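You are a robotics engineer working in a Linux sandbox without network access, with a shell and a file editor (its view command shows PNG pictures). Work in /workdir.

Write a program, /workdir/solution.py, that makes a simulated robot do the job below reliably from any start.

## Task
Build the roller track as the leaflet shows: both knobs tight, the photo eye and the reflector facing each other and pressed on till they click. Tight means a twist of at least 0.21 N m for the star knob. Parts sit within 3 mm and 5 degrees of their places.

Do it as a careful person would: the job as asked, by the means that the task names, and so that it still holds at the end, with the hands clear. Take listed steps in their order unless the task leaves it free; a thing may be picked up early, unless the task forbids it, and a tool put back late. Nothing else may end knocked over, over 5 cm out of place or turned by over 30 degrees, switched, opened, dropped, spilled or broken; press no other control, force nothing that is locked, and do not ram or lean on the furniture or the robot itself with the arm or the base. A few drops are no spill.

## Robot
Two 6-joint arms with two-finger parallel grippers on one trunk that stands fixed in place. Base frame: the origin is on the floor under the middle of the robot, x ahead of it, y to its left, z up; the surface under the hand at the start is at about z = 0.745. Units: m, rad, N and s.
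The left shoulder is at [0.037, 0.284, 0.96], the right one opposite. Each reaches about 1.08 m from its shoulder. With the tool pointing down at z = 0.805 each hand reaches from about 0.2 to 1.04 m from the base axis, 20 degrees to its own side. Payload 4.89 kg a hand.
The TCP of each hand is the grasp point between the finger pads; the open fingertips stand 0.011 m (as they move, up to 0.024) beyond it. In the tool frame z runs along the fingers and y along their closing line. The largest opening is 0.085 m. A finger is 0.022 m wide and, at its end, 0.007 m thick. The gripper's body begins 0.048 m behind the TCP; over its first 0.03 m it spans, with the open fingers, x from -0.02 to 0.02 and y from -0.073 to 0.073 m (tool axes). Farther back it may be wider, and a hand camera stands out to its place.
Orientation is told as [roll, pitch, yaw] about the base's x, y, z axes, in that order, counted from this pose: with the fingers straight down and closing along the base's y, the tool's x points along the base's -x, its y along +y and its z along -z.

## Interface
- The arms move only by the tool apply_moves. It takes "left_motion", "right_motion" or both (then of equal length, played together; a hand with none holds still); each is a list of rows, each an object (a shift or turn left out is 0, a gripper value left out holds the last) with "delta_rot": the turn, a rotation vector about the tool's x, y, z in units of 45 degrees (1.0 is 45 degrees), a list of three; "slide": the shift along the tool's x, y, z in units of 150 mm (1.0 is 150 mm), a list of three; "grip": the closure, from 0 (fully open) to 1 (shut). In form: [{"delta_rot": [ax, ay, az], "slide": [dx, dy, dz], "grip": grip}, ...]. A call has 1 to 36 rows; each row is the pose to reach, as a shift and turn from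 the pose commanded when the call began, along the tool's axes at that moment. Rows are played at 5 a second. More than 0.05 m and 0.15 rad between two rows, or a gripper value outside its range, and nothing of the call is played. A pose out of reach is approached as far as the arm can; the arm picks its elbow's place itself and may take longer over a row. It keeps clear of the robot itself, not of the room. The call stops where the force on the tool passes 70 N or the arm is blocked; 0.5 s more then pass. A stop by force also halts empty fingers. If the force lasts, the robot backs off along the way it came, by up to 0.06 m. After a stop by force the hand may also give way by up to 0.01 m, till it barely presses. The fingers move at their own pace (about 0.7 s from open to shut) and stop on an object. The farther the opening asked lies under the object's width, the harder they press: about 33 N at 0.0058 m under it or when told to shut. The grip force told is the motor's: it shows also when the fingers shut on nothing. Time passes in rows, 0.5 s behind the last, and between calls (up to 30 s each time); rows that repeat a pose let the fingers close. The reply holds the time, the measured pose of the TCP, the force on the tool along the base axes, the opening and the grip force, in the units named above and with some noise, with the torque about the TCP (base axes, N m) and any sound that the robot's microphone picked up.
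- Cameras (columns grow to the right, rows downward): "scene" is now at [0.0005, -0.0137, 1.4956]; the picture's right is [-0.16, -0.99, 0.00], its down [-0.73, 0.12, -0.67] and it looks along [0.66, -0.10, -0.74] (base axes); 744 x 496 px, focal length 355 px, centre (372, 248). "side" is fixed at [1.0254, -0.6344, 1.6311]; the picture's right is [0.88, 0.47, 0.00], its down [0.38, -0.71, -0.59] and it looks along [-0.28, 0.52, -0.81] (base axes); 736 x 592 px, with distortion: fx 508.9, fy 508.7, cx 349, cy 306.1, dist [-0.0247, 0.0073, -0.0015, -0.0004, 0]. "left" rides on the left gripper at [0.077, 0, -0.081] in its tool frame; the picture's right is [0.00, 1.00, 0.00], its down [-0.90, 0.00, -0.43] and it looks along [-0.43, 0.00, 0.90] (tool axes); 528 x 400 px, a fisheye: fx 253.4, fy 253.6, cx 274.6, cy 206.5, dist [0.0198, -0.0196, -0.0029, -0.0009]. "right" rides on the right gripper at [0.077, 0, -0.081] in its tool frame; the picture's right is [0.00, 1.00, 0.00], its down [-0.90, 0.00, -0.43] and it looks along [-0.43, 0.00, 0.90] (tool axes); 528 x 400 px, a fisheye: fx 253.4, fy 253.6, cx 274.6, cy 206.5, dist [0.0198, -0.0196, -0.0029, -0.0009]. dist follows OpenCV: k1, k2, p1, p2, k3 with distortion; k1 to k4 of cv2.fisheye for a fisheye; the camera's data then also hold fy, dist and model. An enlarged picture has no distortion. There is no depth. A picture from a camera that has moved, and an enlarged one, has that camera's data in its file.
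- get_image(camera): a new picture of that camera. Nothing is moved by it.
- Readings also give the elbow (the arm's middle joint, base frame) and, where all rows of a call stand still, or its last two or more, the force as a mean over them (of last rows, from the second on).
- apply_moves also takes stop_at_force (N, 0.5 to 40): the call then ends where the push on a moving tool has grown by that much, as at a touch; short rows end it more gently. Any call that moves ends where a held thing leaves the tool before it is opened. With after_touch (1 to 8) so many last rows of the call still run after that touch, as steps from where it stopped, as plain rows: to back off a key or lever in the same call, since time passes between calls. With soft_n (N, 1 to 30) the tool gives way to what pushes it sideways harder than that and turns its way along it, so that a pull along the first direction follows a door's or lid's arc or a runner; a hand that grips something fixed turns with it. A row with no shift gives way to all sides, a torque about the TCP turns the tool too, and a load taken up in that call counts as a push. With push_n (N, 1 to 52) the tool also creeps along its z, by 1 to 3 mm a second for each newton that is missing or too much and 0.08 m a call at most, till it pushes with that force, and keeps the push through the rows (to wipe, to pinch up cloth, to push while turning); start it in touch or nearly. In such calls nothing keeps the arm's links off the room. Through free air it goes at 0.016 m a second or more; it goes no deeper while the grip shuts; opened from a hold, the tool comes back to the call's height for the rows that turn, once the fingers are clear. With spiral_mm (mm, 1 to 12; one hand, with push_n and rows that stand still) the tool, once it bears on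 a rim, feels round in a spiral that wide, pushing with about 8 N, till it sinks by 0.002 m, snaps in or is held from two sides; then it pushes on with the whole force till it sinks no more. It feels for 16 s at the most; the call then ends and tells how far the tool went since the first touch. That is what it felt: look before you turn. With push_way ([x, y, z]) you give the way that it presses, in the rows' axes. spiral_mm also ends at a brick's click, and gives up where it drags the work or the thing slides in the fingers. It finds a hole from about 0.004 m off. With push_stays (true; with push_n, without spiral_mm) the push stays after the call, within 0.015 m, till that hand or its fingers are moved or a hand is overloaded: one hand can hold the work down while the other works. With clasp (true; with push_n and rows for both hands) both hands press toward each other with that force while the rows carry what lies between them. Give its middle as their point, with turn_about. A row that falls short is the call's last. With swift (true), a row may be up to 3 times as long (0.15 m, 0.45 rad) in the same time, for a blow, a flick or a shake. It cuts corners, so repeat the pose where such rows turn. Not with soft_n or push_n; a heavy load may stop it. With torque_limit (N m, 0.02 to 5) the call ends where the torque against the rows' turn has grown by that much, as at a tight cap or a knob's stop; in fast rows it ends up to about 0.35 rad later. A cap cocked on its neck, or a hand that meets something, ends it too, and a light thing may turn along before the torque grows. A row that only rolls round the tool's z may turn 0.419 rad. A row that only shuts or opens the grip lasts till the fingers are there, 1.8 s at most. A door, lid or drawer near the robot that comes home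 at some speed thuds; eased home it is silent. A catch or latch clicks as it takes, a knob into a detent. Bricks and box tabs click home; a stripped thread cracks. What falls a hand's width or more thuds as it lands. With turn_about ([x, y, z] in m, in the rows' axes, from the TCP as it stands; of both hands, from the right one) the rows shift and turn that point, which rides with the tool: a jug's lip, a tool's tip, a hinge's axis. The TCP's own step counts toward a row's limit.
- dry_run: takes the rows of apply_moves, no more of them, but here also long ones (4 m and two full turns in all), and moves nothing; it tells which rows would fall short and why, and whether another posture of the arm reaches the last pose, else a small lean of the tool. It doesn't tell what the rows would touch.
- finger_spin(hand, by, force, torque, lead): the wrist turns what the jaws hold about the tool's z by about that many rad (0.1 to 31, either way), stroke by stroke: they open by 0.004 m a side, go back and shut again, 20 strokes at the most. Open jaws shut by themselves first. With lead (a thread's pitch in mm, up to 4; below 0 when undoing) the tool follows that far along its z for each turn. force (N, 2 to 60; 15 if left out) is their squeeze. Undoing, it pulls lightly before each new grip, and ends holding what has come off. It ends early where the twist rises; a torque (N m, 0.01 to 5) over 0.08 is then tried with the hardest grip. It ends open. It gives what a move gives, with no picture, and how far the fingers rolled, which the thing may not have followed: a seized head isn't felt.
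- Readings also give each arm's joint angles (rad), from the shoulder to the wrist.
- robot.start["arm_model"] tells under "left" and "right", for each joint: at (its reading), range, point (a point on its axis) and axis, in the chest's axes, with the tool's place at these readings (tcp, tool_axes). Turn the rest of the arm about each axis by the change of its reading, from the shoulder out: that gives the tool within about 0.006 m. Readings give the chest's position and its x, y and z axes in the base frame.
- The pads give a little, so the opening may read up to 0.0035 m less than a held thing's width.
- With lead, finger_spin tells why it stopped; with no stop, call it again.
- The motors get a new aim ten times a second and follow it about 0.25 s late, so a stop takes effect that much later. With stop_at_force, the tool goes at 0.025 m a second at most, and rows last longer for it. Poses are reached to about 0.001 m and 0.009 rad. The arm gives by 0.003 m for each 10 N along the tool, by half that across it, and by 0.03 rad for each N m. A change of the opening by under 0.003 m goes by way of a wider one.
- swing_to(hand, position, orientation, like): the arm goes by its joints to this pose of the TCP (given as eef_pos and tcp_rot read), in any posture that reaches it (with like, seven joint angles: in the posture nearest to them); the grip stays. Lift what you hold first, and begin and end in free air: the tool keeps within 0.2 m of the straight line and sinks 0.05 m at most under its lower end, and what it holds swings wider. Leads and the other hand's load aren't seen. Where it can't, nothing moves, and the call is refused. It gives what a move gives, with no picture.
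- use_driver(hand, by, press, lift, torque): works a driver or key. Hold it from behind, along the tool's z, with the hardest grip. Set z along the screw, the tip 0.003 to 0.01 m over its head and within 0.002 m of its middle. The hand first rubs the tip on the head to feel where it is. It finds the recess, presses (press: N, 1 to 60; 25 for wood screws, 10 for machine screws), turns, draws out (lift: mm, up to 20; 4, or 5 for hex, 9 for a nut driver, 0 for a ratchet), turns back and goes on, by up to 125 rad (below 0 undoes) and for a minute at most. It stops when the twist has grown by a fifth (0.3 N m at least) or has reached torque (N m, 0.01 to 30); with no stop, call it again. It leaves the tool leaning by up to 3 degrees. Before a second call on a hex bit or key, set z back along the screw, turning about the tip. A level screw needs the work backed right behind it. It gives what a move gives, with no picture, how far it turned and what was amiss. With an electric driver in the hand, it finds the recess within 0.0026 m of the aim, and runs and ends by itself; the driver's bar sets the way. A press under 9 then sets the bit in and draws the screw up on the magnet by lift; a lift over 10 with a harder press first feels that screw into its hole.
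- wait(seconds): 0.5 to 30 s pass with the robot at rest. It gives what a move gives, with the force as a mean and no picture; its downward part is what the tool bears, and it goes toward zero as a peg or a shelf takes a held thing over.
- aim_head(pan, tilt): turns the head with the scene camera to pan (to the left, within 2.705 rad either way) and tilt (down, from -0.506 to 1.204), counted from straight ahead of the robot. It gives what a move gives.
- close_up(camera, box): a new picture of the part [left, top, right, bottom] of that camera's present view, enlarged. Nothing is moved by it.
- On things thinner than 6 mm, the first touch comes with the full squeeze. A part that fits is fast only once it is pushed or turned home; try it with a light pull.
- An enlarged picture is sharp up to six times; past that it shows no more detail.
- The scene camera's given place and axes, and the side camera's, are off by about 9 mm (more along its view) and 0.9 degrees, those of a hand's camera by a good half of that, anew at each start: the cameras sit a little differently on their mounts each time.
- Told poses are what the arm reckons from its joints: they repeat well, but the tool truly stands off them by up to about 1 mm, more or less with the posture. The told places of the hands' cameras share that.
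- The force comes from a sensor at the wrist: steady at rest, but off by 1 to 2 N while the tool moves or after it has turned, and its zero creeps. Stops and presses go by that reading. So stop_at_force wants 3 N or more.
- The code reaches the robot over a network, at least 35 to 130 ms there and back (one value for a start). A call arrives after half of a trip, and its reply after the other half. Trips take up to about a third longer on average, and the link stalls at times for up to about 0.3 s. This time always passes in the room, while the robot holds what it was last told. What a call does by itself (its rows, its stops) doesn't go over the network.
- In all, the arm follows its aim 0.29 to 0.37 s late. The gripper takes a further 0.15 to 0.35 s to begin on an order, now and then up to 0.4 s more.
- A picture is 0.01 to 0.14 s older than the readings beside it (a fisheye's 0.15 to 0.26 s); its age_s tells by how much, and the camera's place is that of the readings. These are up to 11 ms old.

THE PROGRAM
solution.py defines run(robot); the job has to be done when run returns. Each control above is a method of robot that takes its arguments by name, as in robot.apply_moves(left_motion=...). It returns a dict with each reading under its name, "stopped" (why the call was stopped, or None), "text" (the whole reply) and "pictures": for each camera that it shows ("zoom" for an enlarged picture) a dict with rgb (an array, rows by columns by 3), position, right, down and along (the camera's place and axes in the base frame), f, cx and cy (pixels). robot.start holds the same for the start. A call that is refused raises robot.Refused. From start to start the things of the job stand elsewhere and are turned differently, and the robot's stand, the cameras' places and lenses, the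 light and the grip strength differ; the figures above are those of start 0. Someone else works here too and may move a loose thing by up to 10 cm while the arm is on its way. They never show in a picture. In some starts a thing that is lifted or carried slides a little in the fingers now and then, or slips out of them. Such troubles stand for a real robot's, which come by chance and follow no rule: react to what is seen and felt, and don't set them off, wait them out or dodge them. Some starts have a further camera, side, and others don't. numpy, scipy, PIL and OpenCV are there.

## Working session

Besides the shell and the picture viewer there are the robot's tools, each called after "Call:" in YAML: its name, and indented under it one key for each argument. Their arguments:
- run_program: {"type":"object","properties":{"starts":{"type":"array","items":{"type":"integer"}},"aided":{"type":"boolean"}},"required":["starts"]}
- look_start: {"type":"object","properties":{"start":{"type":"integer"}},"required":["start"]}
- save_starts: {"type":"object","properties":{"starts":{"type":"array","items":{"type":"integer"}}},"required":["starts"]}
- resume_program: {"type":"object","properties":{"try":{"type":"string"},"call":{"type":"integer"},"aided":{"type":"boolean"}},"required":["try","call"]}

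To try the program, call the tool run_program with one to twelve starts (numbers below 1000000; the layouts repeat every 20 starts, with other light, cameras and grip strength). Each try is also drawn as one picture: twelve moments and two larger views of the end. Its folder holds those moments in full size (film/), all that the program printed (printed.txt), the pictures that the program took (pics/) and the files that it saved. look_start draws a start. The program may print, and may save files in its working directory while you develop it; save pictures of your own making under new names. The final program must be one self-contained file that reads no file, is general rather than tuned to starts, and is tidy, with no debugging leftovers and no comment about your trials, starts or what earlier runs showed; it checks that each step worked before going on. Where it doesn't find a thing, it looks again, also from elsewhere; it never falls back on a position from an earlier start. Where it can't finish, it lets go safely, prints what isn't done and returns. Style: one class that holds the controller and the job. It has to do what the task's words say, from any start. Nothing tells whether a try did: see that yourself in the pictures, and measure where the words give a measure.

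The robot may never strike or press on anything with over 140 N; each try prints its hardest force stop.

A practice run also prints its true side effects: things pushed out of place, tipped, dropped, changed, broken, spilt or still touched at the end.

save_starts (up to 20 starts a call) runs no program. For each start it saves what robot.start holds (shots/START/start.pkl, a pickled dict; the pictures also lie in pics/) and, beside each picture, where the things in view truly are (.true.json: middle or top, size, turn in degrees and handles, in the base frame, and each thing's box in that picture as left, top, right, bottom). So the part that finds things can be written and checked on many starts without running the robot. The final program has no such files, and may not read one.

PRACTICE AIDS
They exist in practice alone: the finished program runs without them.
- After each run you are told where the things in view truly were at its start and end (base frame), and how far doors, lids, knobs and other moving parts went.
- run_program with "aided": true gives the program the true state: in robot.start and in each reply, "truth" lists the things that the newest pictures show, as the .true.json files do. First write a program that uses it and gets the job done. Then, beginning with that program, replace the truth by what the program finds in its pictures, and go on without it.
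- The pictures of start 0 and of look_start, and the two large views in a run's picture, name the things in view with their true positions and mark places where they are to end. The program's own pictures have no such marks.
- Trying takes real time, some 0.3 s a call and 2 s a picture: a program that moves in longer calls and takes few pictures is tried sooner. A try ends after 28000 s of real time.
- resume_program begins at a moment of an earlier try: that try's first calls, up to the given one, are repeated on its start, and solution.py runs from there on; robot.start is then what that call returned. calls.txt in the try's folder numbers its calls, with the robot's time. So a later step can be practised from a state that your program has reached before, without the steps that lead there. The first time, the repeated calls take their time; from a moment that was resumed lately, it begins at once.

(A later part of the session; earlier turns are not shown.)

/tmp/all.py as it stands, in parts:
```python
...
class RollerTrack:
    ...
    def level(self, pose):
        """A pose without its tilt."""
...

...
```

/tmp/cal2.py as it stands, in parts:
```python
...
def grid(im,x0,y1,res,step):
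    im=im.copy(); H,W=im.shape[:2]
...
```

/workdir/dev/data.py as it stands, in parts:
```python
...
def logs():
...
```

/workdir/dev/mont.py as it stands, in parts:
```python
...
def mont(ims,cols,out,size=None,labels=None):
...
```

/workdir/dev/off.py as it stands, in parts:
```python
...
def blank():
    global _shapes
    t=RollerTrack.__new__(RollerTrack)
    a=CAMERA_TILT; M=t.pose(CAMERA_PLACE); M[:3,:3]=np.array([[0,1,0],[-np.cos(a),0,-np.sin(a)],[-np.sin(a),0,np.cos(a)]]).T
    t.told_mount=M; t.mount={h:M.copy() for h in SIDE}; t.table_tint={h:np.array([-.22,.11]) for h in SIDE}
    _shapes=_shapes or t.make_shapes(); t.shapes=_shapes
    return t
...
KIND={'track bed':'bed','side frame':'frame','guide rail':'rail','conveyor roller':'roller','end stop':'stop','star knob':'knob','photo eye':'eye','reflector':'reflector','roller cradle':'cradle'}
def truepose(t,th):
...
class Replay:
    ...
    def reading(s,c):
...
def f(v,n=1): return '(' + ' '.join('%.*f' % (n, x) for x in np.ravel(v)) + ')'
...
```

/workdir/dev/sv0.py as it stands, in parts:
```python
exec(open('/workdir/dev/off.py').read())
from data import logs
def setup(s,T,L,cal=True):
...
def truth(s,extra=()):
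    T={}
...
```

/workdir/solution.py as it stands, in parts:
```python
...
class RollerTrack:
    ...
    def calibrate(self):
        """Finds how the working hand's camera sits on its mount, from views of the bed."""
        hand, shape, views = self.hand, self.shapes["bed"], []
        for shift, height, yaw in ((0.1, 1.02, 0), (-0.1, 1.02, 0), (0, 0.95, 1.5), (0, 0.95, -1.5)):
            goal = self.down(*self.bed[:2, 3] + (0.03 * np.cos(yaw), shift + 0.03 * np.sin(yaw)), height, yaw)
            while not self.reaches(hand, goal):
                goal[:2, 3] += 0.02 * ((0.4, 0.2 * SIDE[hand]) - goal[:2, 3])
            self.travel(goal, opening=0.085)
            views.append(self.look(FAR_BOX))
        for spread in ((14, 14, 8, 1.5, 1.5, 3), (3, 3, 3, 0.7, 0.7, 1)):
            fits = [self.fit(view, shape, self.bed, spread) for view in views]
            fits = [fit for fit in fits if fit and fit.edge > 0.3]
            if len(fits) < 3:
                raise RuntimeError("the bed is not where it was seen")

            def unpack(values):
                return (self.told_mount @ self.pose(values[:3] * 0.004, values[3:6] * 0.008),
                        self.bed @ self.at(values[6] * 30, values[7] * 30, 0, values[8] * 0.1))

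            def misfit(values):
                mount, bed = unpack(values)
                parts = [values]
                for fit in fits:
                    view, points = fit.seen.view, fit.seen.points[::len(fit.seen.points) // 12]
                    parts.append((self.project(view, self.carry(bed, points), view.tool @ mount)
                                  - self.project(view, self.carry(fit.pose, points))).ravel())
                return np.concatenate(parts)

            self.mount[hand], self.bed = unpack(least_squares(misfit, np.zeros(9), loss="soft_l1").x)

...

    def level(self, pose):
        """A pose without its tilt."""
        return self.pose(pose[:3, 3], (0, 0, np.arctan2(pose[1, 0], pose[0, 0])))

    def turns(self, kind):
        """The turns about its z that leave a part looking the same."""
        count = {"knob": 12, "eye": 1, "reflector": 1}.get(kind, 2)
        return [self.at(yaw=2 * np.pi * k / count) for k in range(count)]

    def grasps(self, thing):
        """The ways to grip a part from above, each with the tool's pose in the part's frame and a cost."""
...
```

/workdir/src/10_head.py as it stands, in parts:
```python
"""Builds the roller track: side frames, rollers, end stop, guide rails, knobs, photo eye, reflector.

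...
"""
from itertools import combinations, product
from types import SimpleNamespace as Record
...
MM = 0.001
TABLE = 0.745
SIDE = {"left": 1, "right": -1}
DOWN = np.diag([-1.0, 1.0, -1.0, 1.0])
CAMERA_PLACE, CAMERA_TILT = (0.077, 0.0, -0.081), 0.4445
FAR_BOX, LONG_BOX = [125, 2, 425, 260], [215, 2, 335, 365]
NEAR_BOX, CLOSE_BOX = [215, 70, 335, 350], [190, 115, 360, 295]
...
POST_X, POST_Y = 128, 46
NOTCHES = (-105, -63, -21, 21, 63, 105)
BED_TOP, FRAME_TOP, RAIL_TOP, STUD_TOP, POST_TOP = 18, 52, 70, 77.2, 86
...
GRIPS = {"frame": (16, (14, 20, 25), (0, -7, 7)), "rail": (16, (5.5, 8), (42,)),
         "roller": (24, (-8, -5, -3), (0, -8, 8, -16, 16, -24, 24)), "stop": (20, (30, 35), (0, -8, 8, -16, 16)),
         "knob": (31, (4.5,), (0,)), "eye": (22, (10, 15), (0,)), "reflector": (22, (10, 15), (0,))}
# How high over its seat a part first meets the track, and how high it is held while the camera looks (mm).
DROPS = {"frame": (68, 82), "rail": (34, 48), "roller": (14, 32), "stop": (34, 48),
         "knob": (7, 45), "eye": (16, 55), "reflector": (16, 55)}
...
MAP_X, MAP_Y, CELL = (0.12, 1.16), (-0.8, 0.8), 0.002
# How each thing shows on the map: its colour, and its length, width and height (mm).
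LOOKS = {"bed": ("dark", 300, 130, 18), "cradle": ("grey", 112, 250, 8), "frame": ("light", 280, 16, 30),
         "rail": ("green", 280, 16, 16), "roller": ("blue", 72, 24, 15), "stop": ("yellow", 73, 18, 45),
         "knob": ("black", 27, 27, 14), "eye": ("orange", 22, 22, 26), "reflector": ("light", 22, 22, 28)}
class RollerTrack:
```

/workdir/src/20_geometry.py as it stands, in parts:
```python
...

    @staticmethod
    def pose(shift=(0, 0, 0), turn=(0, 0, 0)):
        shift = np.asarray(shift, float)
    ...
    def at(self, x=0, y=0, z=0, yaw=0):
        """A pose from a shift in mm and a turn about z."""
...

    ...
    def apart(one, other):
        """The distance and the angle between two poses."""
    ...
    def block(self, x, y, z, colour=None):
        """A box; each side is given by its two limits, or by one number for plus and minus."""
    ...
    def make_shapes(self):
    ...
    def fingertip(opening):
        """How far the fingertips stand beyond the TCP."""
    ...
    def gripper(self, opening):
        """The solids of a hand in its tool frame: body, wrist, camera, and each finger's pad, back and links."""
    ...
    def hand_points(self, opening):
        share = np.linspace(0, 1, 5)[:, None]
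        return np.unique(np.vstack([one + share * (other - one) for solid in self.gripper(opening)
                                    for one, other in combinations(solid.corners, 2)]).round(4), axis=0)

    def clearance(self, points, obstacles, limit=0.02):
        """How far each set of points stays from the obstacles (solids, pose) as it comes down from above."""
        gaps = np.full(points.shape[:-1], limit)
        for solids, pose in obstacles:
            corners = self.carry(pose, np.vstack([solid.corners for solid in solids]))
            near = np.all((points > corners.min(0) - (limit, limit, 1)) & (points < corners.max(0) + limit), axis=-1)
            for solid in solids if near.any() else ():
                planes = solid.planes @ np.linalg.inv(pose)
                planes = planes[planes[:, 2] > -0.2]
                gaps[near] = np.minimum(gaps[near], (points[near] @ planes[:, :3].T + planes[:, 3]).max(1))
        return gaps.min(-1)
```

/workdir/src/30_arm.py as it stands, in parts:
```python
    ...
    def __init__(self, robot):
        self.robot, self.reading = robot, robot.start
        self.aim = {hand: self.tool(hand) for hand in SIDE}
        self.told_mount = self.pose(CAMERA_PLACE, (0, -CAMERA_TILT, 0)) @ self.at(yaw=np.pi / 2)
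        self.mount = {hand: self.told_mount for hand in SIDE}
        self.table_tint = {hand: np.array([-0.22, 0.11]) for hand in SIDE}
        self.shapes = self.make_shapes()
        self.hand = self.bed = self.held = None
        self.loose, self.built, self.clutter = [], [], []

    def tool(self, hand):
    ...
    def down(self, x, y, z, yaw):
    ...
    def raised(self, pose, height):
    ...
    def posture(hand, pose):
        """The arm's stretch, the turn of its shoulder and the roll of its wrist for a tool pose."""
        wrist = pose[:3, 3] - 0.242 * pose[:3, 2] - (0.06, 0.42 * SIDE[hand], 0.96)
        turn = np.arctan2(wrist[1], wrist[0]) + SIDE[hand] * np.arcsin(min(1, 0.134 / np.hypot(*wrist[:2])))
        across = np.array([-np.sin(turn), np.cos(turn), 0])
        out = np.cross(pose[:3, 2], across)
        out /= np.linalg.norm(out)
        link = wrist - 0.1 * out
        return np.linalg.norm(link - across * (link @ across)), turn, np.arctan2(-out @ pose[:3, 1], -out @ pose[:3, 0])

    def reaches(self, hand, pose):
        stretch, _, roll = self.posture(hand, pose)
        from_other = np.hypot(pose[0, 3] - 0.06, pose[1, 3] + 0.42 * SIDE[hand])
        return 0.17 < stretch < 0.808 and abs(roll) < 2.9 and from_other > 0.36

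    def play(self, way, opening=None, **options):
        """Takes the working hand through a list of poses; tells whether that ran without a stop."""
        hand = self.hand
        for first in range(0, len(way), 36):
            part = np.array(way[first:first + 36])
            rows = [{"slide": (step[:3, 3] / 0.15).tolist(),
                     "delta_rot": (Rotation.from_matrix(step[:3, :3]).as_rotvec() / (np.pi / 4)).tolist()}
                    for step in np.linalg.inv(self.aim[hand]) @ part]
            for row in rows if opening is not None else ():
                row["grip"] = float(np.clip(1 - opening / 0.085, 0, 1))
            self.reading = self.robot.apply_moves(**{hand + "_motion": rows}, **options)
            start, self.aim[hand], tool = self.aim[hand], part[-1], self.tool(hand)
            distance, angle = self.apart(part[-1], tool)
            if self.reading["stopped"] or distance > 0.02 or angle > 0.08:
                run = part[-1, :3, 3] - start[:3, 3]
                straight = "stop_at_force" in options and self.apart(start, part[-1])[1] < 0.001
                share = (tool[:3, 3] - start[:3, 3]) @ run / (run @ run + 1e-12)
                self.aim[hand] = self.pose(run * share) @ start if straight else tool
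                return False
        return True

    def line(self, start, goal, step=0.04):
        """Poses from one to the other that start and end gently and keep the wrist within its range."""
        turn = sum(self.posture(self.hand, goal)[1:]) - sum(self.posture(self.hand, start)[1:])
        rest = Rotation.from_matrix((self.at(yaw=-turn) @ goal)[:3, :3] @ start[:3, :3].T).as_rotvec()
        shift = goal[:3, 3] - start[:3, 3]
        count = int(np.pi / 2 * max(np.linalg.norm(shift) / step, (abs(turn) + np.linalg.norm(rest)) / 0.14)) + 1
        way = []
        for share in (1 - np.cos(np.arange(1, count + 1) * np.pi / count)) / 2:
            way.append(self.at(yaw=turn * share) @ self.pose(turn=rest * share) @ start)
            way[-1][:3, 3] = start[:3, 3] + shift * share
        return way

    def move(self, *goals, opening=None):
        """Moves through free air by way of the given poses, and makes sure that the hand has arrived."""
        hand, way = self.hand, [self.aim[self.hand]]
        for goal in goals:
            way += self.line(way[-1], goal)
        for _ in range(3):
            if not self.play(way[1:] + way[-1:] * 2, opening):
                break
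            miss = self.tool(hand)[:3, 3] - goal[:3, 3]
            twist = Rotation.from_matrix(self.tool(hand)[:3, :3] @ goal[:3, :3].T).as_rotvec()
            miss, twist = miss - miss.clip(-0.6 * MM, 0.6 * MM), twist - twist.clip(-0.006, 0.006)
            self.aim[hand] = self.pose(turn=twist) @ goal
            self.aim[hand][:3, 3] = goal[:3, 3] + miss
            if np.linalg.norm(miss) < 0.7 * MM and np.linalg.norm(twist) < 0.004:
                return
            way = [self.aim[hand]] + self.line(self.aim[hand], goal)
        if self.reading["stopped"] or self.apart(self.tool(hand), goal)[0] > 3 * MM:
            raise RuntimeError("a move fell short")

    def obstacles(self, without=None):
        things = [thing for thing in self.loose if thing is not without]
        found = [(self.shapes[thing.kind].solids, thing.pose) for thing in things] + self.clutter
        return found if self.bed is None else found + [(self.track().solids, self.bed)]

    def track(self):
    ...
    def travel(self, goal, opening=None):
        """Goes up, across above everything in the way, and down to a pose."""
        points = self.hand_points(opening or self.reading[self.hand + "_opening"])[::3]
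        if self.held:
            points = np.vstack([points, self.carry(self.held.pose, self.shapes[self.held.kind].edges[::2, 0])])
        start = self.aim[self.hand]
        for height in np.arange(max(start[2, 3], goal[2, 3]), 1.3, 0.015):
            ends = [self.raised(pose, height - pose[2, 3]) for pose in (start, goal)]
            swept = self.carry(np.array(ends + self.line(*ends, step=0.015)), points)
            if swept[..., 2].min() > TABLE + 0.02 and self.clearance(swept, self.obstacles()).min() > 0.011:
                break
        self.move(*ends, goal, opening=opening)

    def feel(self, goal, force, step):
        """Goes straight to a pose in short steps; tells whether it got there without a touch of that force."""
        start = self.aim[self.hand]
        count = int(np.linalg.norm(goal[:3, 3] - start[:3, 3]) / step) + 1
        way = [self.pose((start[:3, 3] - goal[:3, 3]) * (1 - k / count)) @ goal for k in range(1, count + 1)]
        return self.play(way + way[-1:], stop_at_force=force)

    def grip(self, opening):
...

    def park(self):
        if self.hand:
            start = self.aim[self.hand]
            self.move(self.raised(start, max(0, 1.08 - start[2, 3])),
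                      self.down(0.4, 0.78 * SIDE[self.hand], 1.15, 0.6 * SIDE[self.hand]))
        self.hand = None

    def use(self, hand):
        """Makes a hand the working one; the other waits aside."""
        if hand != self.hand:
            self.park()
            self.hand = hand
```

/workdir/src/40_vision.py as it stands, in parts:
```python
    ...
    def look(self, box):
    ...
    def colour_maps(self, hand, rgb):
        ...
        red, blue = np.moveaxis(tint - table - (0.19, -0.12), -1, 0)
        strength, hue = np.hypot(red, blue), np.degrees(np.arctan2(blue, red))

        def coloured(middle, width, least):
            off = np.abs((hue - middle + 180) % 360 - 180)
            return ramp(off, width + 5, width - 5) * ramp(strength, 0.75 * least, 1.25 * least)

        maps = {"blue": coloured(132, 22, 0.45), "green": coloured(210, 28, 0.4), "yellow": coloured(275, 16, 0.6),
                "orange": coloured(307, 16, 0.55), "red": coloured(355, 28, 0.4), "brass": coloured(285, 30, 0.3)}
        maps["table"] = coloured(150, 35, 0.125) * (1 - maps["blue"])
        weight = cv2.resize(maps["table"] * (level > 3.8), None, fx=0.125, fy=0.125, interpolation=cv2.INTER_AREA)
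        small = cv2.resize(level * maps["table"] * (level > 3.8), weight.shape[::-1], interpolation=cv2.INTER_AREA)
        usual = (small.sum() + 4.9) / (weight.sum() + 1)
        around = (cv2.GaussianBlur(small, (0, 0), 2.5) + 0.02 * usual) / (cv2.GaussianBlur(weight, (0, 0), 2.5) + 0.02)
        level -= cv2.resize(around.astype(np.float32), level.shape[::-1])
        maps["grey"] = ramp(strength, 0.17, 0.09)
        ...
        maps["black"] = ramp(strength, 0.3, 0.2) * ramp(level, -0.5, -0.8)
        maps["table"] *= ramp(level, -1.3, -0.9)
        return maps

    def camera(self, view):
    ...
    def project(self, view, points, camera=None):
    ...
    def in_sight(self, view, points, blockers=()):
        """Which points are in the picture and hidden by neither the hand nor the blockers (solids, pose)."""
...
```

```bash
cd /workdir && cat > src/50_find.py <<'E'

    # ------------------------------------------------------------------ finding things

    def chart(self, views, colour, height, blockers=()):
        """A colour's share in each cell of the map, at a height (mm) over the table, and where that is seen."""
        cells = np.array([[CELL, 0, MAP_X[0]], [0, CELL, MAP_Y[0]], [0, 0, TABLE + height * MM], [0, 0, 1]])
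        total = np.zeros((*self.grid.shape[:2], 2), np.float32)
        for view in views:
            hidden = np.zeros(view.size[::-1], np.float32)
            for solids, pose in [(view.fingers[3:], view.tool), *blockers]:
                for solid in solids:
                    outline = self.project(view, self.carry(pose, solid.corners)).clip(-5000, 5000)
                    cv2.fillConvexPoly(hidden, cv2.convexHull(outline.astype(np.int32)), 1)
            free = 1 - cv2.dilate(hidden, np.ones((7, 7)))
            lens = np.array([[view.f, 0, view.centre[0]], [0, view.f, view.centre[1]], [0, 0, 1]])
            total += cv2.warpPerspective(np.dstack([view.colours[colour] * free, free]),
                                         lens @ np.linalg.inv(self.camera(view))[:3] @ cells, total.shape[1::-1],
                                         flags=cv2.INTER_LINEAR | cv2.WARP_INVERSE_MAP)
        return total[..., 0] / (total[..., 1] + 0.01), total[..., 1] > 0.5

    @staticmethod
    def blobs(mask, least):
        """The connected regions of a mask, without what is narrower than so many cells; the largest first."""
        mask = cv2.morphologyEx(mask.astype(np.uint8), cv2.MORPH_OPEN, np.ones((least, least)))
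        count, labels = cv2.connectedComponents(mask)
        return sorted((labels == label for label in range(1, count)), key=np.count_nonzero, reverse=True)

    def map_table(self, views):
        """Finds the table's top, the wall behind it and the leaflets that lean before the wall."""
        bare = self.chart(views, "table", 0)[0] > 0.12
        regions = self.blobs(bare, 7)
        if not regions:
            raise RuntimeError("the table is not in sight")
        outline = cv2.boxPoints(cv2.minAreaRect(cv2.findNonZero(regions[0].astype(np.uint8))))
        top = cv2.fillConvexPoly(np.zeros(bare.shape, np.uint8), outline.astype(np.int32), 1)
        self.table = cv2.erode(top, np.ones((9, 9))) > 0
        wall = self.grid[self.table][:, 0].max() / MM
        solids = [self.block((wall, wall + 100), 1500, (0, 1000))]
        for blob in self.blobs(self.table & ~bare, 35):
            x, y = self.grid[blob].T / MM
            if x.max() > wall - 60:
                sides = y[x < x.min() + 40].min(), y[x < x.min() + 40].max()
                solids.append(self.solid([(x.min() + back, side, z) for back, z in LEAFLET for side in sides]))
                self.table &= cv2.dilate(blob.astype(np.uint8), np.ones((5, 5))) == 0
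        self.room = [([solid], self.pose((0, 0, TABLE))) for solid in solids]

    def map_clutter(self, views):
        """Makes an obstacle of each small thing on the table that is not a part of the job."""
        self.clutter = []
        share, seen = self.chart(views, "table", 0, self.obstacles()[len(self.room):])
        for blob in self.blobs(cv2.dilate((self.table & seen & (share < 0.3)).astype(np.uint8), np.ones((3, 3))), 7):
            rim = cv2.convexHull((self.grid[blob] / MM).astype(np.float32))[:, 0]
            if np.ptp(rim, axis=0).max() < 130:
                self.clutter.append(([self.solid([(x, y, z) for x, y in rim for z in (0, 35)])], self.pose((0, 0, TABLE))))

    def on_table(self, points):
        cells = np.rint((points[..., :2] - self.grid[0, 0]) / CELL).astype(int).clip(0, np.array(self.table.shape[::-1]) - 1)
        return self.table[cells[..., 1], cells[..., 0]]

    def spots(self, views, kind, count, blockers):
        """The poses on the table where a thing's colour best fills its outline and ends there, with that score."""
        colour, length, width, height = LOOKS[kind]
        share = self.chart(views, colour, height, blockers)[0]
        half = int(np.hypot(length, width) / 2 * MM / CELL) + 6
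        y, x = np.mgrid[-half:half + 1, -half:half + 1] * CELL / MM
        best, yaws = np.full(share.shape, -1.0), np.zeros(share.shape)
        for yaw in np.arange(0, np.pi, min(0.2, 8 / max(length, width))):
            out = np.maximum(np.abs(x * np.cos(yaw) + y * np.sin(yaw)) - length / 2,
                             np.abs(y * np.cos(yaw) - x * np.sin(yaw)) - width / 2)
            core, rim = np.clip(0.5 - out / 2, 0, 1), np.clip(3.5 - np.abs(out - 6), 0, 1)
            score = cv2.filter2D(share, -1, core / core.sum() - 0.8 * rim / rim.sum())
            best, yaws = np.maximum(score, best), np.where(score > best, yaw, yaws)
        if kind == "reflector":
            best *= np.clip(0.5 + 15 * cv2.blur(self.chart(views, "red", height)[0], (23, 23)), 0, 1)
        best[~self.table], found = -1, []
        while len(found) < count and best.max() > 0.3:
            peak = np.unravel_index(best.argmax(), best.shape)
            pose = self.pose((*self.grid[peak], TABLE + height * MM * (kind == "roller")), (0, 0, yaws[peak]))
            found.append((pose, best[peak]))
            best[np.all(np.abs((self.grid - self.grid[peak]) @ pose[:2, :2]) < (0.8 * length * MM, width * MM), axis=-1)] = -1
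        return found

    def identify(self, views, kind, guess, reach, blockers):
        """The best fit of a thing near a guess, whichever way it faces, in the view that shows it best."""
        shape = self.track() if kind == "bed" else self.shapes[kind]
        points = self.carry(guess, shape.edges[::5, 0])
        view = max(views, key=lambda view: self.in_sight(view, points, blockers).mean()
                   - np.linalg.norm(self.camera(view)[:3, 3] - guess[:3, 3]))
        rise, tilt = (3, 6) if kind == "roller" else (0.15, 0.2)
        ways = {"bed": 2, "eye": 4, "reflector": 4}.get(kind, 1)
        spread = reach, reach, rise, 0.2, tilt, 3 + 400 / max(LOOKS[kind][1:3])
        fits = [self.fit(view, shape, guess @ self.at(yaw=2 * np.pi * k / ways), spread, blockers, guess) for k in range(ways)]
        return max(filter(None, fits), key=lambda fit: fit.merit, default=None)

    def find(self, views, kind, count, blockers=()):
        """Up to so many things of a kind, the surest first."""
        fits = [(self.identify(views, kind, pose, 14 if kind == "bed" else 8, blockers), score)
                for pose, score in self.spots(views, kind, count + 3, blockers)]
        found, least = [], 0.3 if kind in ("bed", "cradle") else 0.45
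        for fit, _ in sorted((pair for pair in fits if pair[0]), key=lambda pair: -pair[0].merit - pair[1]):
            if fit.edge > least and fit.colour > 0.5 and all(self.apart(fit.pose, other.pose)[0] > 0.012 for other in found):
                found.append(Record(kind=kind, pose=fit.pose))
        return found[:count]

    def survey(self):
        """Looks over the table with both hands, each time from a little elsewhere, and finds what is on it."""
        views, (dx, dy, yaw) = [], SURVEY_SHIFTS[self.surveys % len(SURVEY_SHIFTS)]
        self.surveys += 1
        for hand in sorted(SIDE, key=lambda hand: hand != self.hand):
            self.use(hand)
            for x, y in SURVEY:
                self.travel(self.down(x + dx, (y + dy) * SIDE[hand], 1.1, yaw * SIDE[hand]), opening=0.085)
                views.append(self.look(FAR_BOX))
        self.map_table(views)
        beds = self.find(views, "bed", 1)
        if not beds:
            raise RuntimeError("the bed is not in sight")
        self.bed, self.loose = beds[0].pose, []
        for hand in sorted(SIDE, key=lambda hand: hand != self.hand):
            if self.mount[hand] is self.told_mount:
                self.use(hand)
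                self.calibrate()
        self.map_table(views)
        built = [(self.shapes[kind].solids, self.bed @ place) for kind, place in self.built]
        wanted = Counter(["cradle"] + [kind for kind, _ in self.steps()[len(self.built):]])
        self.loose = [thing for kind, count in wanted.items() for thing in self.find(views, kind, count, built)]
        self.map_clutter(views)

    def calibrate(self):
        """Finds how the working hand's camera sits on its mount, from views of the bed."""
        hand, shape, views = self.hand, self.track(), []
        for shift, height, yaw in ((0.1, 1.02, 0), (-0.1, 1.02, 0), (0, 0.95, 1.5), (0, 0.95, -1.5)):
            goal = self.down(*self.bed[:2, 3] + (0.03 * np.cos(yaw), shift + 0.03 * np.sin(yaw)), height, yaw)
            while not self.reaches(hand, goal):
                goal[:2, 3] += 0.02 * ((0.45, 0.2 * SIDE[hand]) - goal[:2, 3])
            self.travel(goal, opening=0.085)
            views.append(self.look(FAR_BOX))
        for spread in ((14, 14, 8, 1.5, 1.5, 3), (3, 3, 3, 0.7, 0.7, 1)):
            fits = [self.fit(view, shape, self.bed, spread) for view in views]
            fits = [fit for fit in fits if fit and fit.edge > 0.3]
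            if len(fits) < 3:
                raise RuntimeError("the bed is not where it was seen")

            def unpack(values):
                return (self.told_mount @ self.pose(values[:3] * 0.004, values[3:6] * 0.008),
                        self.bed @ self.at(values[6] * 30, values[7] * 30, 0, values[8] * 0.1))

            def misfit(values):
                mount, bed = unpack(values)
                parts = [values]
                for fit in fits:
                    view, points = fit.seen.view, fit.seen.points[::len(fit.seen.points) // 12]
                    parts.append((self.project(view, self.carry(bed, points), view.tool @ mount)
                                  - self.project(view, self.carry(fit.pose, points))).ravel())
                return np.concatenate(parts)

            self.bed = self.resting(self.bed)
            self.mount[hand], self.bed = unpack(least_squares(misfit, np.zeros(9), loss="soft_l1").x)
E
cat > src/60_job.py <<'E'

    # ------------------------------------------------------------------ planning

    def steps(self):
        """What the leaflet shows, in its order: each part's kind and its place on the bed."""
        sides, quarter = (-POST_Y, POST_Y), np.pi / 2
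        return ([("frame", self.at(0, y, BED_TOP)) for y in sides]
                + [("roller", self.at(x, 0, BED_TOP + 28, quarter)) for x in NOTCHES[:5]]
                + [("stop", self.at(NOTCHES[5], 0, BED_TOP, quarter))]
                + [("rail", self.at(0, y, FRAME_TOP)) for y in sides]
                + [("knob", self.at(POST_X, y, RAIL_TOP)) for y in sides]
                + [("eye", self.at(-POST_X, -POST_Y, RAIL_TOP, quarter)),
                   ("reflector", self.at(-POST_X, POST_Y, RAIL_TOP, -quarter))])

    def turns(self, kind):
        """The turns about its z that leave a part looking the same."""
        count = {"knob": 6, "eye": 1, "reflector": 1}.get(kind, 2)
        return [self.at(yaw=2 * np.pi * k / count) for k in range(count)]

    def grasps(self, kind, leans):
        """The ways to grip a part from above: the tool's poses in the part's frame, and what each costs."""
        width, heights, shifts = GRIPS[kind]
        count, tips = 6 if kind == "knob" else 2, self.fingertip(width * MM) / MM
        options = list(product(range(count), enumerate(heights), shifts, leans))
        poses = [self.at(yaw=2 * np.pi * k / count) @ self.at(-shift, 0, height + 11 * abs(np.sin(lean)))
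                 @ self.pose(turn=(0, lean, 0)) @ self.at(z=tips) @ DOWN for k, (_, height), shift, lean in options]
        costs = [0.2 * rank + 0.012 * abs(shift - shifts[0]) + abs(lean) for _, (rank, _), shift, lean in options]
        return np.array(poses), np.array(costs)

    def hindrance(self, hand, tools, opening, obstacles):
        """What it costs to bring a hand down to each pose: more if crowded or failed before, infinite out of reach."""
        fine = np.array([self.reaches(hand, tool) and self.reaches(hand, self.raised(tool, 0.09)) for tool in tools])
        costs = np.full(len(tools), np.inf)
        gaps = self.clearance(self.carry(tools[fine], self.hand_points(opening)), obstacles)
        costs[fine] = np.where(gaps > 0, np.exp(-np.abs(gaps) / 0.003), 1 - gaps / 0.004).clip(max=5)
        for failed, tool in self.failures:
            costs += 0.6 * (failed == hand) * np.exp(-np.abs((tools - tool)[:, :3] / (0.3, 0.3, 0.3, 0.01)).max(axis=(1, 2)))
        return costs

    def plan(self, kind, place, things):
        """The best choice of part, hand, grasp and turn at its place; no turn where the part must be moved first."""
        plans, width = [], GRIPS[kind][0]
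        for leans in LEANS:
            grasps, costs = self.grasps(kind, leans)
            for hand in SIDE:
                turns, placing = [None], [np.full(len(grasps), RELAY_COST)]
                for turn in self.turns(kind) if kind != "knob" or leans == LEANS[0] else ():
                    tools = self.bed @ place @ turn @ grasps
                    facing = tools[:, :3, 0] @ self.bed[:3, 0] * (kind in ("frame", "rail"))
                    placing.append(self.hindrance(hand, tools, (width + 4) * MM, self.obstacles()) / 2 - facing / 4)
                    turns.append(turn)
                for thing, (spare, extra) in product(things, SPARES):
                    opening = (width + spare) * MM
                    total = self.hindrance(hand, self.level(thing.pose) @ grasps, opening, self.obstacles(thing))
                    total = total + placing + costs + extra + 0.1 * (hand != self.hand)
                    turn, grasp = np.unravel_index(total.argmin(), total.shape)
                    plans.append(Record(thing=thing, hand=hand, grasp=grasps[grasp], opening=opening,
                                        turn=turns[turn], cost=total.min()))
            best = min(plans, key=lambda plan: plan.cost, default=None)
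            if best and best.cost < 0.8:
                break
        return best if best and np.isfinite(best.cost) else None

    def free_spot(self, place):
        """A pose on the table to set the held part down in: clear of everything, and good to fetch it from."""
        kind, grasp = self.held.kind, np.linalg.inv(self.held.pose)
        height = TABLE - self.shapes[kind].corners[:, 2].min()
        spots = np.array([self.pose((x, y, height), (0, 0, yaw)) for x, y, yaw in product(
            np.arange(0.3, 0.85, 0.03), np.arange(-0.48, 0.49, 0.03), np.arange(8) * np.pi / 4)])
        points = self.carry(spots, self.shapes[kind].edges[::12, 0])
        room = self.clearance(points, self.obstacles(), 0.05) * self.on_table(points).all(1)
        ranks = np.hypot(spots[:, 0, 3] - 0.5, spots[:, 1, 3]) - 20 * room
        spots = spots[np.argsort(ranks)[:min(500, np.count_nonzero(room > 0.015))]]
        spots = spots[self.hindrance(self.hand, spots @ grasp, GRIPS[kind][0] * MM + 0.01, self.obstacles()) < 0.1]
        if not len(spots):
            raise RuntimeError("there is no free spot")
        for spot in spots[:60:5]:
            plan = self.plan(kind, place, [Record(kind=kind, pose=spot)])
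            if plan and plan.turn is not None:
                return spot
        return spots[0]

    # ------------------------------------------------------------------ handling a part

    def pick(self, kind, place):
        """Looks closely at the best part of a kind and lifts it; returns the plan that it followed."""
        long = kind in ("frame", "rail")
        for _ in range(3):
            plan = self.plan(kind, place, [thing for thing in self.loose if thing.kind == kind])
            if not plan:
                raise RuntimeError(f"no {kind} is found within reach")
            thing, expected = plan.thing, plan.thing.pose
            self.use(plan.hand)
            self.attempt = plan.hand, self.level(expected) @ plan.grasp
            self.travel(self.attempt[1] @ self.at(z=-140 if long else -80), plan.opening)
            fit = self.identify([self.look(FAR_BOX if long else CLOSE_BOX)], kind, expected, 9, self.obstacles(thing))
            if not fit or fit.edge < 0.4 or fit.colour < 0.3:
                raise RuntimeError(f"the {kind} is not where it was seen")
            thing.pose = fit.pose
            if self.apart(expected, fit.pose)[1] < 0.5:
                break
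        tool = self.level(thing.pose) @ plan.grasp
        self.move(self.raised(tool, 0.035))
        if not self.feel(tool, 8, 4 * MM):
            raise RuntimeError("the fingers met something")
        self.grip(0)
        if abs(self.reading[self.hand + "_opening"] / MM - GRIPS[kind][0]) > 3:
            raise RuntimeError(f"the {kind} is not between the fingers")
        self.loose = [other for other in self.loose if other is not thing]
        self.held = Record(kind=kind, pose=np.linalg.inv(self.tool(self.hand)) @ thing.pose)
        self.held.pose[1, 3] = 0
        self.move(self.raised(tool, 0.03))
        return plan

    def look_at_held(self, view):
        """Finds how the held part sits in the fingers: as it was gripped, unless the picture shows that it slid."""
        shape, guess = self.shapes[self.held.kind], view.tool @ self.held.pose
        long = self.held.kind in ("frame", "rail")
        kept = self.fit(view, shape, guess, (1.5, 1, 0.3, 0.3, 0.3 + long, 0.3 + 0.5 * long), (), view.tool)
        slid = self.fit(view, shape, guess, (10, 1.5, 8, 1, 10, 1), (), view.tool)
        fit = slid if not kept or (slid and slid.merit > kept.merit + 0.1) else kept
        if not fit or fit.edge < 0.4:
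            raise RuntimeError(f"the {self.held.kind} sits askew in the fingers")
        self.held.pose = np.linalg.inv(view.tool) @ fit.pose
        return fit.pose

    def look_at_bed(self, view, blockers):
        fit = self.fit(view, self.track(), self.resting(self.bed), (4, 4, 1, 0.2, 0.2, 1.5), blockers)
        if not fit or fit.edge < 0.3:
            raise RuntimeError("the bed is not where it was seen")
        self.bed = fit.pose

    def insert(self, place):
        """Lines the held part up with its place and lowers it till it rests; returns the mm that it stays above."""
        kind = self.held.kind
        entry, vantage = DROPS[kind]
        over = self.at(y=-place[1, 3] / MM if kind in ("frame", "rail") else 0, z=vantage) @ place
        self.attempt = self.hand, self.bed @ place @ np.linalg.inv(self.held.pose)
        self.travel(self.bed @ over @ np.linalg.inv(self.held.pose))
        view = self.look(LONG_BOX if kind in ("frame", "rail") else NEAR_BOX)
        self.look_at_bed(view, [(self.shapes[kind].solids, self.look_at_held(view))])
        goal = self.bed @ place @ np.linalg.inv(self.held.pose)

        def above(height):
            return self.raised(goal, height * MM)

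        def left():
            return (self.tool(self.hand)[2, 3] - goal[2, 3]) / MM

        self.move(above(entry + 8))
        self.feel(above(entry + 2), 6, 2 * MM)
        if entry > 20 and self.feel(above(entry - 14), 4, 2 * MM):
            any(self.feel(above(5), 10, 4 * MM) for _ in range(4))
        if not self.reading["stopped"]:
            self.feel(above(-3), 5, 1.5 * MM)
        return left()

    def release(self):
        """Opens the fingers a little and draws the hand up."""
        self.held = None
        self.grip(min(0.085, self.reading[self.hand + "_opening"] + 8 * MM))
        self.move(self.raised(self.aim[self.hand], 0.07))

    def set_down(self, place):
        kind, spot = self.held.kind, self.free_spot(place)
        goal = spot @ np.linalg.inv(self.held.pose)
        self.travel(self.raised(goal, 0.03))
        self.feel(self.raised(goal, 0.015), 8, 3 * MM)
        self.feel(self.raised(goal, -4 * MM), 4, 1.5 * MM)
        self.release()
        self.loose.append(Record(kind=kind, pose=spot))

    def tighten(self):
        """Runs the knob down its stud till the twist rises."""
        self.held, rolled = None, 0
        while rolled < 70:
            self.reading = self.robot.finger_spin(hand=self.hand, by=25, force=15, torque=KNOB_TWIST, lead=1.0)
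            self.aim[self.hand] = self.tool(self.hand)
            rolled += max(3, self.reading.get("fingers rolled", 0))
            if "twist" in (self.reading["stopped"] or ""):
                return
        raise RuntimeError("the knob does not get tight")

    def press_on(self, left):
        """Presses the held part down its post till it clicks."""
        goal = self.raised(self.aim[self.hand], -(left + 7) * MM)
        for _ in range(4):
            if self.clicks or self.reading[self.hand + "_force"][2] > 25:
                break
            self.feel(goal, 10, MM)
        return self.clicks > 0

    def check(self, kind, place):
        """Makes sure from above that a part sits in its place."""
        view = self.look(FAR_BOX)
        self.look_at_bed(view, [(self.shapes[kind].solids, self.bed @ place)])
        goal = self.bed @ place
        fit = self.fit(view, self.shapes[kind], goal, (4, 4, 1, 1, 2, 3), self.obstacles(), goal)
        if not fit or fit.edge < 0.4 or self.apart(goal, fit.pose)[0] > 3 * MM:
            raise RuntimeError(f"the {kind} does not sit in its place")

    # ------------------------------------------------------------------ the job

    def build(self, kind, place):
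        """Takes one part to its place, or to a spot from where a hand can do that."""
        plan = self.pick(kind, place)
        if plan.turn is None:
            self.set_down(place)
            return
        for _ in range(3):
            self.clicks = 0
            left = self.insert(place @ plan.turn)
            if kind in ("eye", "reflector"):
                seated = left < 12 and self.press_on(left)
            else:
                seated = left < (6.5 if kind == "knob" else 3)
            if seated:
                break
            self.move(self.raised(self.aim[self.hand], (DROPS[kind][1] - left) * MM))
        else:
            raise RuntimeError(f"the {kind} does not go into its place")
        if kind == "knob":
            self.tighten()
        self.release()
        self.check(kind, place)
        self.built.append((kind, place))

    def recover(self, place):
        """Frees the working hand after a trouble."""
        if self.held:
            self.set_down(place)
        elif self.hand:
            self.release()

    def run(self):
        steps, troubles, stale = self.steps(), 0, True
        for _ in range(60):
            if len(self.built) == len(steps) or troubles > 5:
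                break
            done, (kind, place) = len(self.built), steps[len(self.built)]
            try:
                if stale:
                    self.recover(place)
                    for hand in SIDE if not self.surveys else ():
                        self.use(hand)
                    self.survey()
                stale = False
                self.build(kind, place)
                troubles *= len(self.built) == done
            except (RuntimeError, self.robot.Refused) as trouble:
                print(f"{kind}: {trouble}")
                troubles, stale = troubles + 1, True
                self.failures += [self.attempt] if self.attempt else []
            self.attempt = None
        if len(self.built) < len(steps):
            print("Not done:", ", ".join(kind for kind, _ in steps[len(self.built):]))
            self.recover(place)
        self.park()


def run(robot):
    RollerTrack(robot).run()
E
python3 - <<'E'
p='/workdir/src/10_head.py'; s=open(p).read()
s=s.replace('from itertools','from collections import Counter\nfrom itertools')
s=s.replace('"bed": ("dark", 300','"bed": ("track", 300').replace('"knob": (31, (4.5,), (0,))','"knob": (32, (4.5,), (0,))')
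s=s.replace('''# How high over its seat''','''# The choices for how much wider than the part the fingers open (mm, with a cost), and for the tool's lean (rad).
SPARES, LEANS, RELAY_COST = ((14, 0), (8, 0.15), (5, 0.35)), ((0,), (-0.44, -0.22, 0.22, 0.44)), 1.5
KNOB_TWIST = 0.3
# How high over its seat''')
s=s.replace('''# How each thing shows''','''# Where the left hand looks from (the right one opposite), and the shifts (x, y, yaw) for further looks.
SURVEY = ((0.5, 0.44), (0.82, 0.44), (0.77, 0.13), (0.5, 0.12))
SURVEY_SHIFTS = ((0, 0, 0), (-0.03, 0.05, -0.2), (-0.05, -0.03, 0.2))
# A leaflet's profile behind its lower edge (mm).
LEAFLET = ((0, 0), (150, 270), (200, 270), (200, 0))
# How each thing shows''')
open(p,'w').write(s)
p='/workdir/src/40_vision.py'; s=open(p).read()
s=s.replace('''        maps["table"] *= ramp''','''        maps["track"] = np.max([maps[colour] for colour in ("dark", "blue", "green", "yellow")], axis=0)
        maps["table"] *= ramp''').replace(''', "brass": coloured(285, 30, 0.3)}''','}')
open(p,'w').write(s)
p='/workdir/src/20_geometry.py'; s=open(p).read()
s=s.replace('''    @staticmethod
    def carry(''','''    def level(self, pose):
        """A pose without its tilt."""
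        return self.pose(pose[:3, 3], (0, 0, np.arctan2(pose[1, 0], pose[0, 0])))

    def resting(self, pose):
        """A pose set flat on the table."""
        return self.level(self.raised(pose, TABLE - pose[2, 3]))

    @staticmethod
    def carry(''')
s=s.replace('''        share = np.linspace(0, 1, 5)[:, None]
        return np.unique(np.vstack([one + share * (other - one) for solid in self.gripper(opening)
                                    for one, other in combinations(solid.corners, 2)]).round(4), axis=0)
''','''        """Points all over a hand, in its tool frame."""
        key, share = round(opening, 3), np.linspace(0, 1, 5)[:, None]
        if key not in self.hands:
            points = [one + share * (other - one) for solid in self.gripper(key)
                      for one, other in combinations(solid.corners, 2)]
            self.hands[key] = np.unique(np.vstack(points).round(4), axis=0)
        return self.hands[key]
''')
s=s.replace('''        return gaps.min(-1)''','''        return gaps.min(-1, initial=limit)''')
open(p,'w').write(s)
p='/workdir/src/30_arm.py'; s=open(p).read()
s=s.replace('''        self.shapes = self.make_shapes()
        self.hand = self.bed = self.held = None
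        self.loose, self.built, self.clutter = [], [], []
''','''        self.shapes, self.hands = self.make_shapes(), {}
        self.grid = np.dstack(np.meshgrid(np.arange(*MAP_X, CELL), np.arange(*MAP_Y, CELL)))
        self.hand = self.table = self.bed = self.held = self.attempt = None
        self.room, self.clutter, self.loose, self.built, self.failures = [], [], [], [], []
        self.surveys = self.clicks = 0
''')
s=s.replace('''            distance, angle = self.apart(part[-1], tool)
            if self.reading["stopped"] or distance > 0.02 or angle > 0.08:
                run = part[-1, :3, 3] - start[:3, 3]
                straight = "stop_at_force" in options and self.apart(start, part[-1])[1] < 0.001
                share = (tool[:3, 3] - start[:3, 3]) @ run / (run @ run + 1e-12)
                self.aim[hand] = self.pose(run * share) @ start if straight else tool
                return False
        return True
''','''            self.clicks += any(sound in str(self.reading.get("heard")) for sound in ("snap", "click"))
            distance, angle = self.apart(part[-1], tool)
            stopped = self.reading["stopped"] or distance > 0.02 or angle > 0.08
            if stopped:
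                run = part[-1, :3, 3] - start[:3, 3]
                share = (tool[:3, 3] - start[:3, 3]) @ run / (run @ run + 1e-12)
                self.aim[hand] = self.pose(run * share) @ start if "as much as was asked" in self.reading["text"] else tool
            if self.held and self.reading[hand + "_opening"] < (GRIPS[self.held.kind][0] - 7) * MM:
                self.held = None
                raise RuntimeError("it slipped out of the fingers")
            if stopped:
                return False
        return True
''')
a=s.index('    def line('); b=s.index('    def move(')
s=s[:a]+'''    def line(self, start, goal, step=0.04):
        """Poses from one to the other that start and end gently, bend round the arm's base and spare the wrist."""
        turn = sum(self.posture(self.hand, goal)[1:]) - sum(self.posture(self.hand, start)[1:])
        rest = Rotation.from_matrix((self.at(yaw=-turn) @ goal)[:3, :3] @ start[:3, :3].T).as_rotvec()
        base = complex(ARM_BASE[0], ARM_BASE[1] * SIDE[self.hand])
        ends = [complex(*pose[:2, 3]) - base for pose in (start, goal)]
        length = np.linalg.norm(goal[:3, 3] - start[:3, 3])
        count = int(np.pi / 2 * max(length / step, (abs(turn) + np.linalg.norm(rest)) / 0.14) * 1.05) + 1
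        way = []
        for share in (1 - np.cos(np.arange(1, count + 1) * np.pi / count)) / 2:
            spot = base + (abs(ends[0]) + share * (abs(ends[1]) - abs(ends[0]))) * np.exp(
                1j * (np.angle(ends[0]) + share * np.angle(ends[1] / ends[0])))
            way.append(self.at(yaw=turn * share) @ self.pose(turn=rest * share) @ start)
            way[-1][:3, 3] = spot.real, spot.imag, start[2, 3] + share * (goal[2, 3] - start[2, 3])
        return way

'''+s[b:]
s=s.replace('(0.06, 0.42 * SIDE[hand], 0.96)','np.multiply(ARM_BASE, (1, SIDE[hand], 1))').replace('np.hypot(pose[0, 3] - 0.06, pose[1, 3] + 0.42 * SIDE[hand])','np.hypot(pose[0, 3] - ARM_BASE[0], pose[1, 3] + ARM_BASE[1] * SIDE[hand])')
s=s.replace('''        found = [(self.shapes[thing.kind].solids, thing.pose) for thing in things] + self.clutter
''','''        found = self.room + self.clutter + [(self.shapes[thing.kind].solids, thing.pose) for thing in things]
''')
a=s.index('        start = self.aim[self.hand]\n        for height in'); b=s.index('    def feel(')
s=s[:a]+'''        start = self.aim[self.hand]
        ends, obstacles = [start, goal], self.obstacles()
        for height in np.arange(min(start[2, 3], goal[2, 3]), 1.2, 0.015):
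            lifted = [self.raised(pose, max(0, height - pose[2, 3])) for pose in (start, goal)]
            ends = [new if self.reaches(self.hand, new) else old for new, old in zip(lifted, ends)]
            if height > max(start[2, 3], goal[2, 3]) - 0.015:
                swept = self.carry(np.array(ends + self.line(*ends, step=0.015)), points)
                if swept[..., 2].min() > TABLE + 0.02 and self.clearance(swept, obstacles).min() > 0.011:
                    break
        self.move(*ends, goal, opening=opening)

'''+s[b:]
a=s.index('    def park('); b=s.index('    def use(')
s=s[:a]+'''    def park(self):
        if self.hand:
            self.travel(self.down(0.4, 0.78 * SIDE[self.hand], 1.15, 0.6 * SIDE[self.hand]))
        self.hand = None

'''+s[b:]
open(p,'w').write(s)
p='/workdir/src/10_head.py'; s=open(p).read()
s=s.replace('''DOWN = np''','''ARM_BASE = (0.06, 0.42, 0.96)
DOWN = np''')
open(p,'w').write(s)
p='/workdir/dev/off.py'; s=open(p).read()
s=s.replace("    _shapes=_shapes or","    t.hands={}; t.grid=np.dstack(np.meshgrid(np.arange(*MAP_X,CELL),np.arange(*MAP_Y,CELL))); t.hand=t.table=t.bed=t.held=t.attempt=None; t.room,t.clutter,t.loose,t.built,t.failures=[],[],[],[],[]; t.surveys=t.clicks=0\n    _shapes=_shapes or")
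s=s.replace("t.mount={h:M.copy() for h in SIDE}","t.mount={h:M for h in SIDE}")
open(p,'w').write(s)
E
cat > /tmp/a.py <<'E'
exec(open('/workdir/dev/sv0.py').read())
from multiprocessing import Pool
cv2.setNumThreads(1)
def one(a):
    s,T,L=a; T=truth(s,T); t0=time.time()
    t,V=setup(s,T,L,False); t.bed=None
    Q={h:[v for v in V if v.hand==h] for h in SIDE}
    t.use=lambda h:setattr(t,'hand',h); t.travel=lambda *a,**k:None; t.look=lambda b:Q[t.hand].pop(0)
    t.survey(); msg=[]
    for th in T:
        k=KIND.get(th['name'])
        if not k: continue
        P=truepose(t,th); c=[t.bed] if k=='bed' else [x.pose for x in t.loose if x.kind==k]
        d=min([np.linalg.norm(P[:2,3]-q[:2,3]) for q in c],default=9)
        if d>.003: msg.append((k,round(d*1000)))
    print(s,len(t.loose),len(t.clutter),msg,[f(np.r_[o[0][0].corners.min(0)[:2],o[0][0].corners.max(0)[1]]*1000,0) for o in t.room],round(time.time()-t0))
    im=(np.dstack([t.chart([v for v in V if v.tag=='survey'],'table',0)[0]*150+t.table*60]*3)).astype(np.uint8).copy()
    for sol,P in t.obstacles():
        for so in sol: cv2.polylines(im,[cv2.convexHull(((t.carry(P,so.corners)[:,:2]-t.grid[0,0])/CELL).astype(np.int32))],True,(255,0,0),1)
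    pickle.dump((t.mount,t.bed,t.loose,t.room,t.clutter,t.table),open(f'/tmp/sv{s}.pkl','wb'))
    return cv2.resize(np.ascontiguousarray(im.transpose(1,0,2)[::-1,::-1]),None,fx=.66,fy=.66,interpolation=cv2.INTER_AREA)
L=list(logs()); ims=Pool(2).map(one,L); mont(ims,3,'/tmp/m.png',labels=[l[0] for l in L])
E
OMP_NUM_THREADS=1 OPENBLAS_NUM_THREADS=1 python3 /tmp/a.py
```

```text
1 15 12 [('cradle', 3)] ['(1090 -1500 1500)', '(870 508 798)'] 19
2 15 11 [] ['(992 -1500 1500)', '(770 560 788)', '(890 -144 120)'] 18
9 15 10 [] ['(1038 -1500 1500)', '(820 454 798)', '(940 -222 -80)'] 18
10 15 14 [] ['(992 -1500 1500)', '(770 456 798)', '(890 -246 -12)'] 18
11 15 15 [] ['(990 -1500 1500)', '(772 406 788)', '(890 -296 -96)'] 16
13 15 16 [('cradle', 4)] ['(1158 -1500 1500)', '(918 554 798)', '(1090 32 232)'] 16
3 15 13 [] ['(990 -1500 1500)', '(770 506 798)', '(864 -202 56)'] 18
4 15 14 [] ['(1090 -1500 1500)', '(870 458 798)', '(966 110 180)'] 17
5 15 10 [('cradle', 5)] ['(1090 -1500 1500)', '(872 558 798)', '(938 38 126)', '(1002 -148 -48)'] 18
6 15 12 [('cradle', 5)] ['(990 -1500 1500)', '(768 558 798)', '(888 -136 162)'] 19
14 15 11 [('cradle', 4)] ['(990 -1500 1500)', '(770 606 788)', '(882 -96 178)'] 18
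17 15 10 [('cradle', 6)] ['(988 -1500 1500)', '(770 408 788)', '(890 -294 -94)'] 17
```

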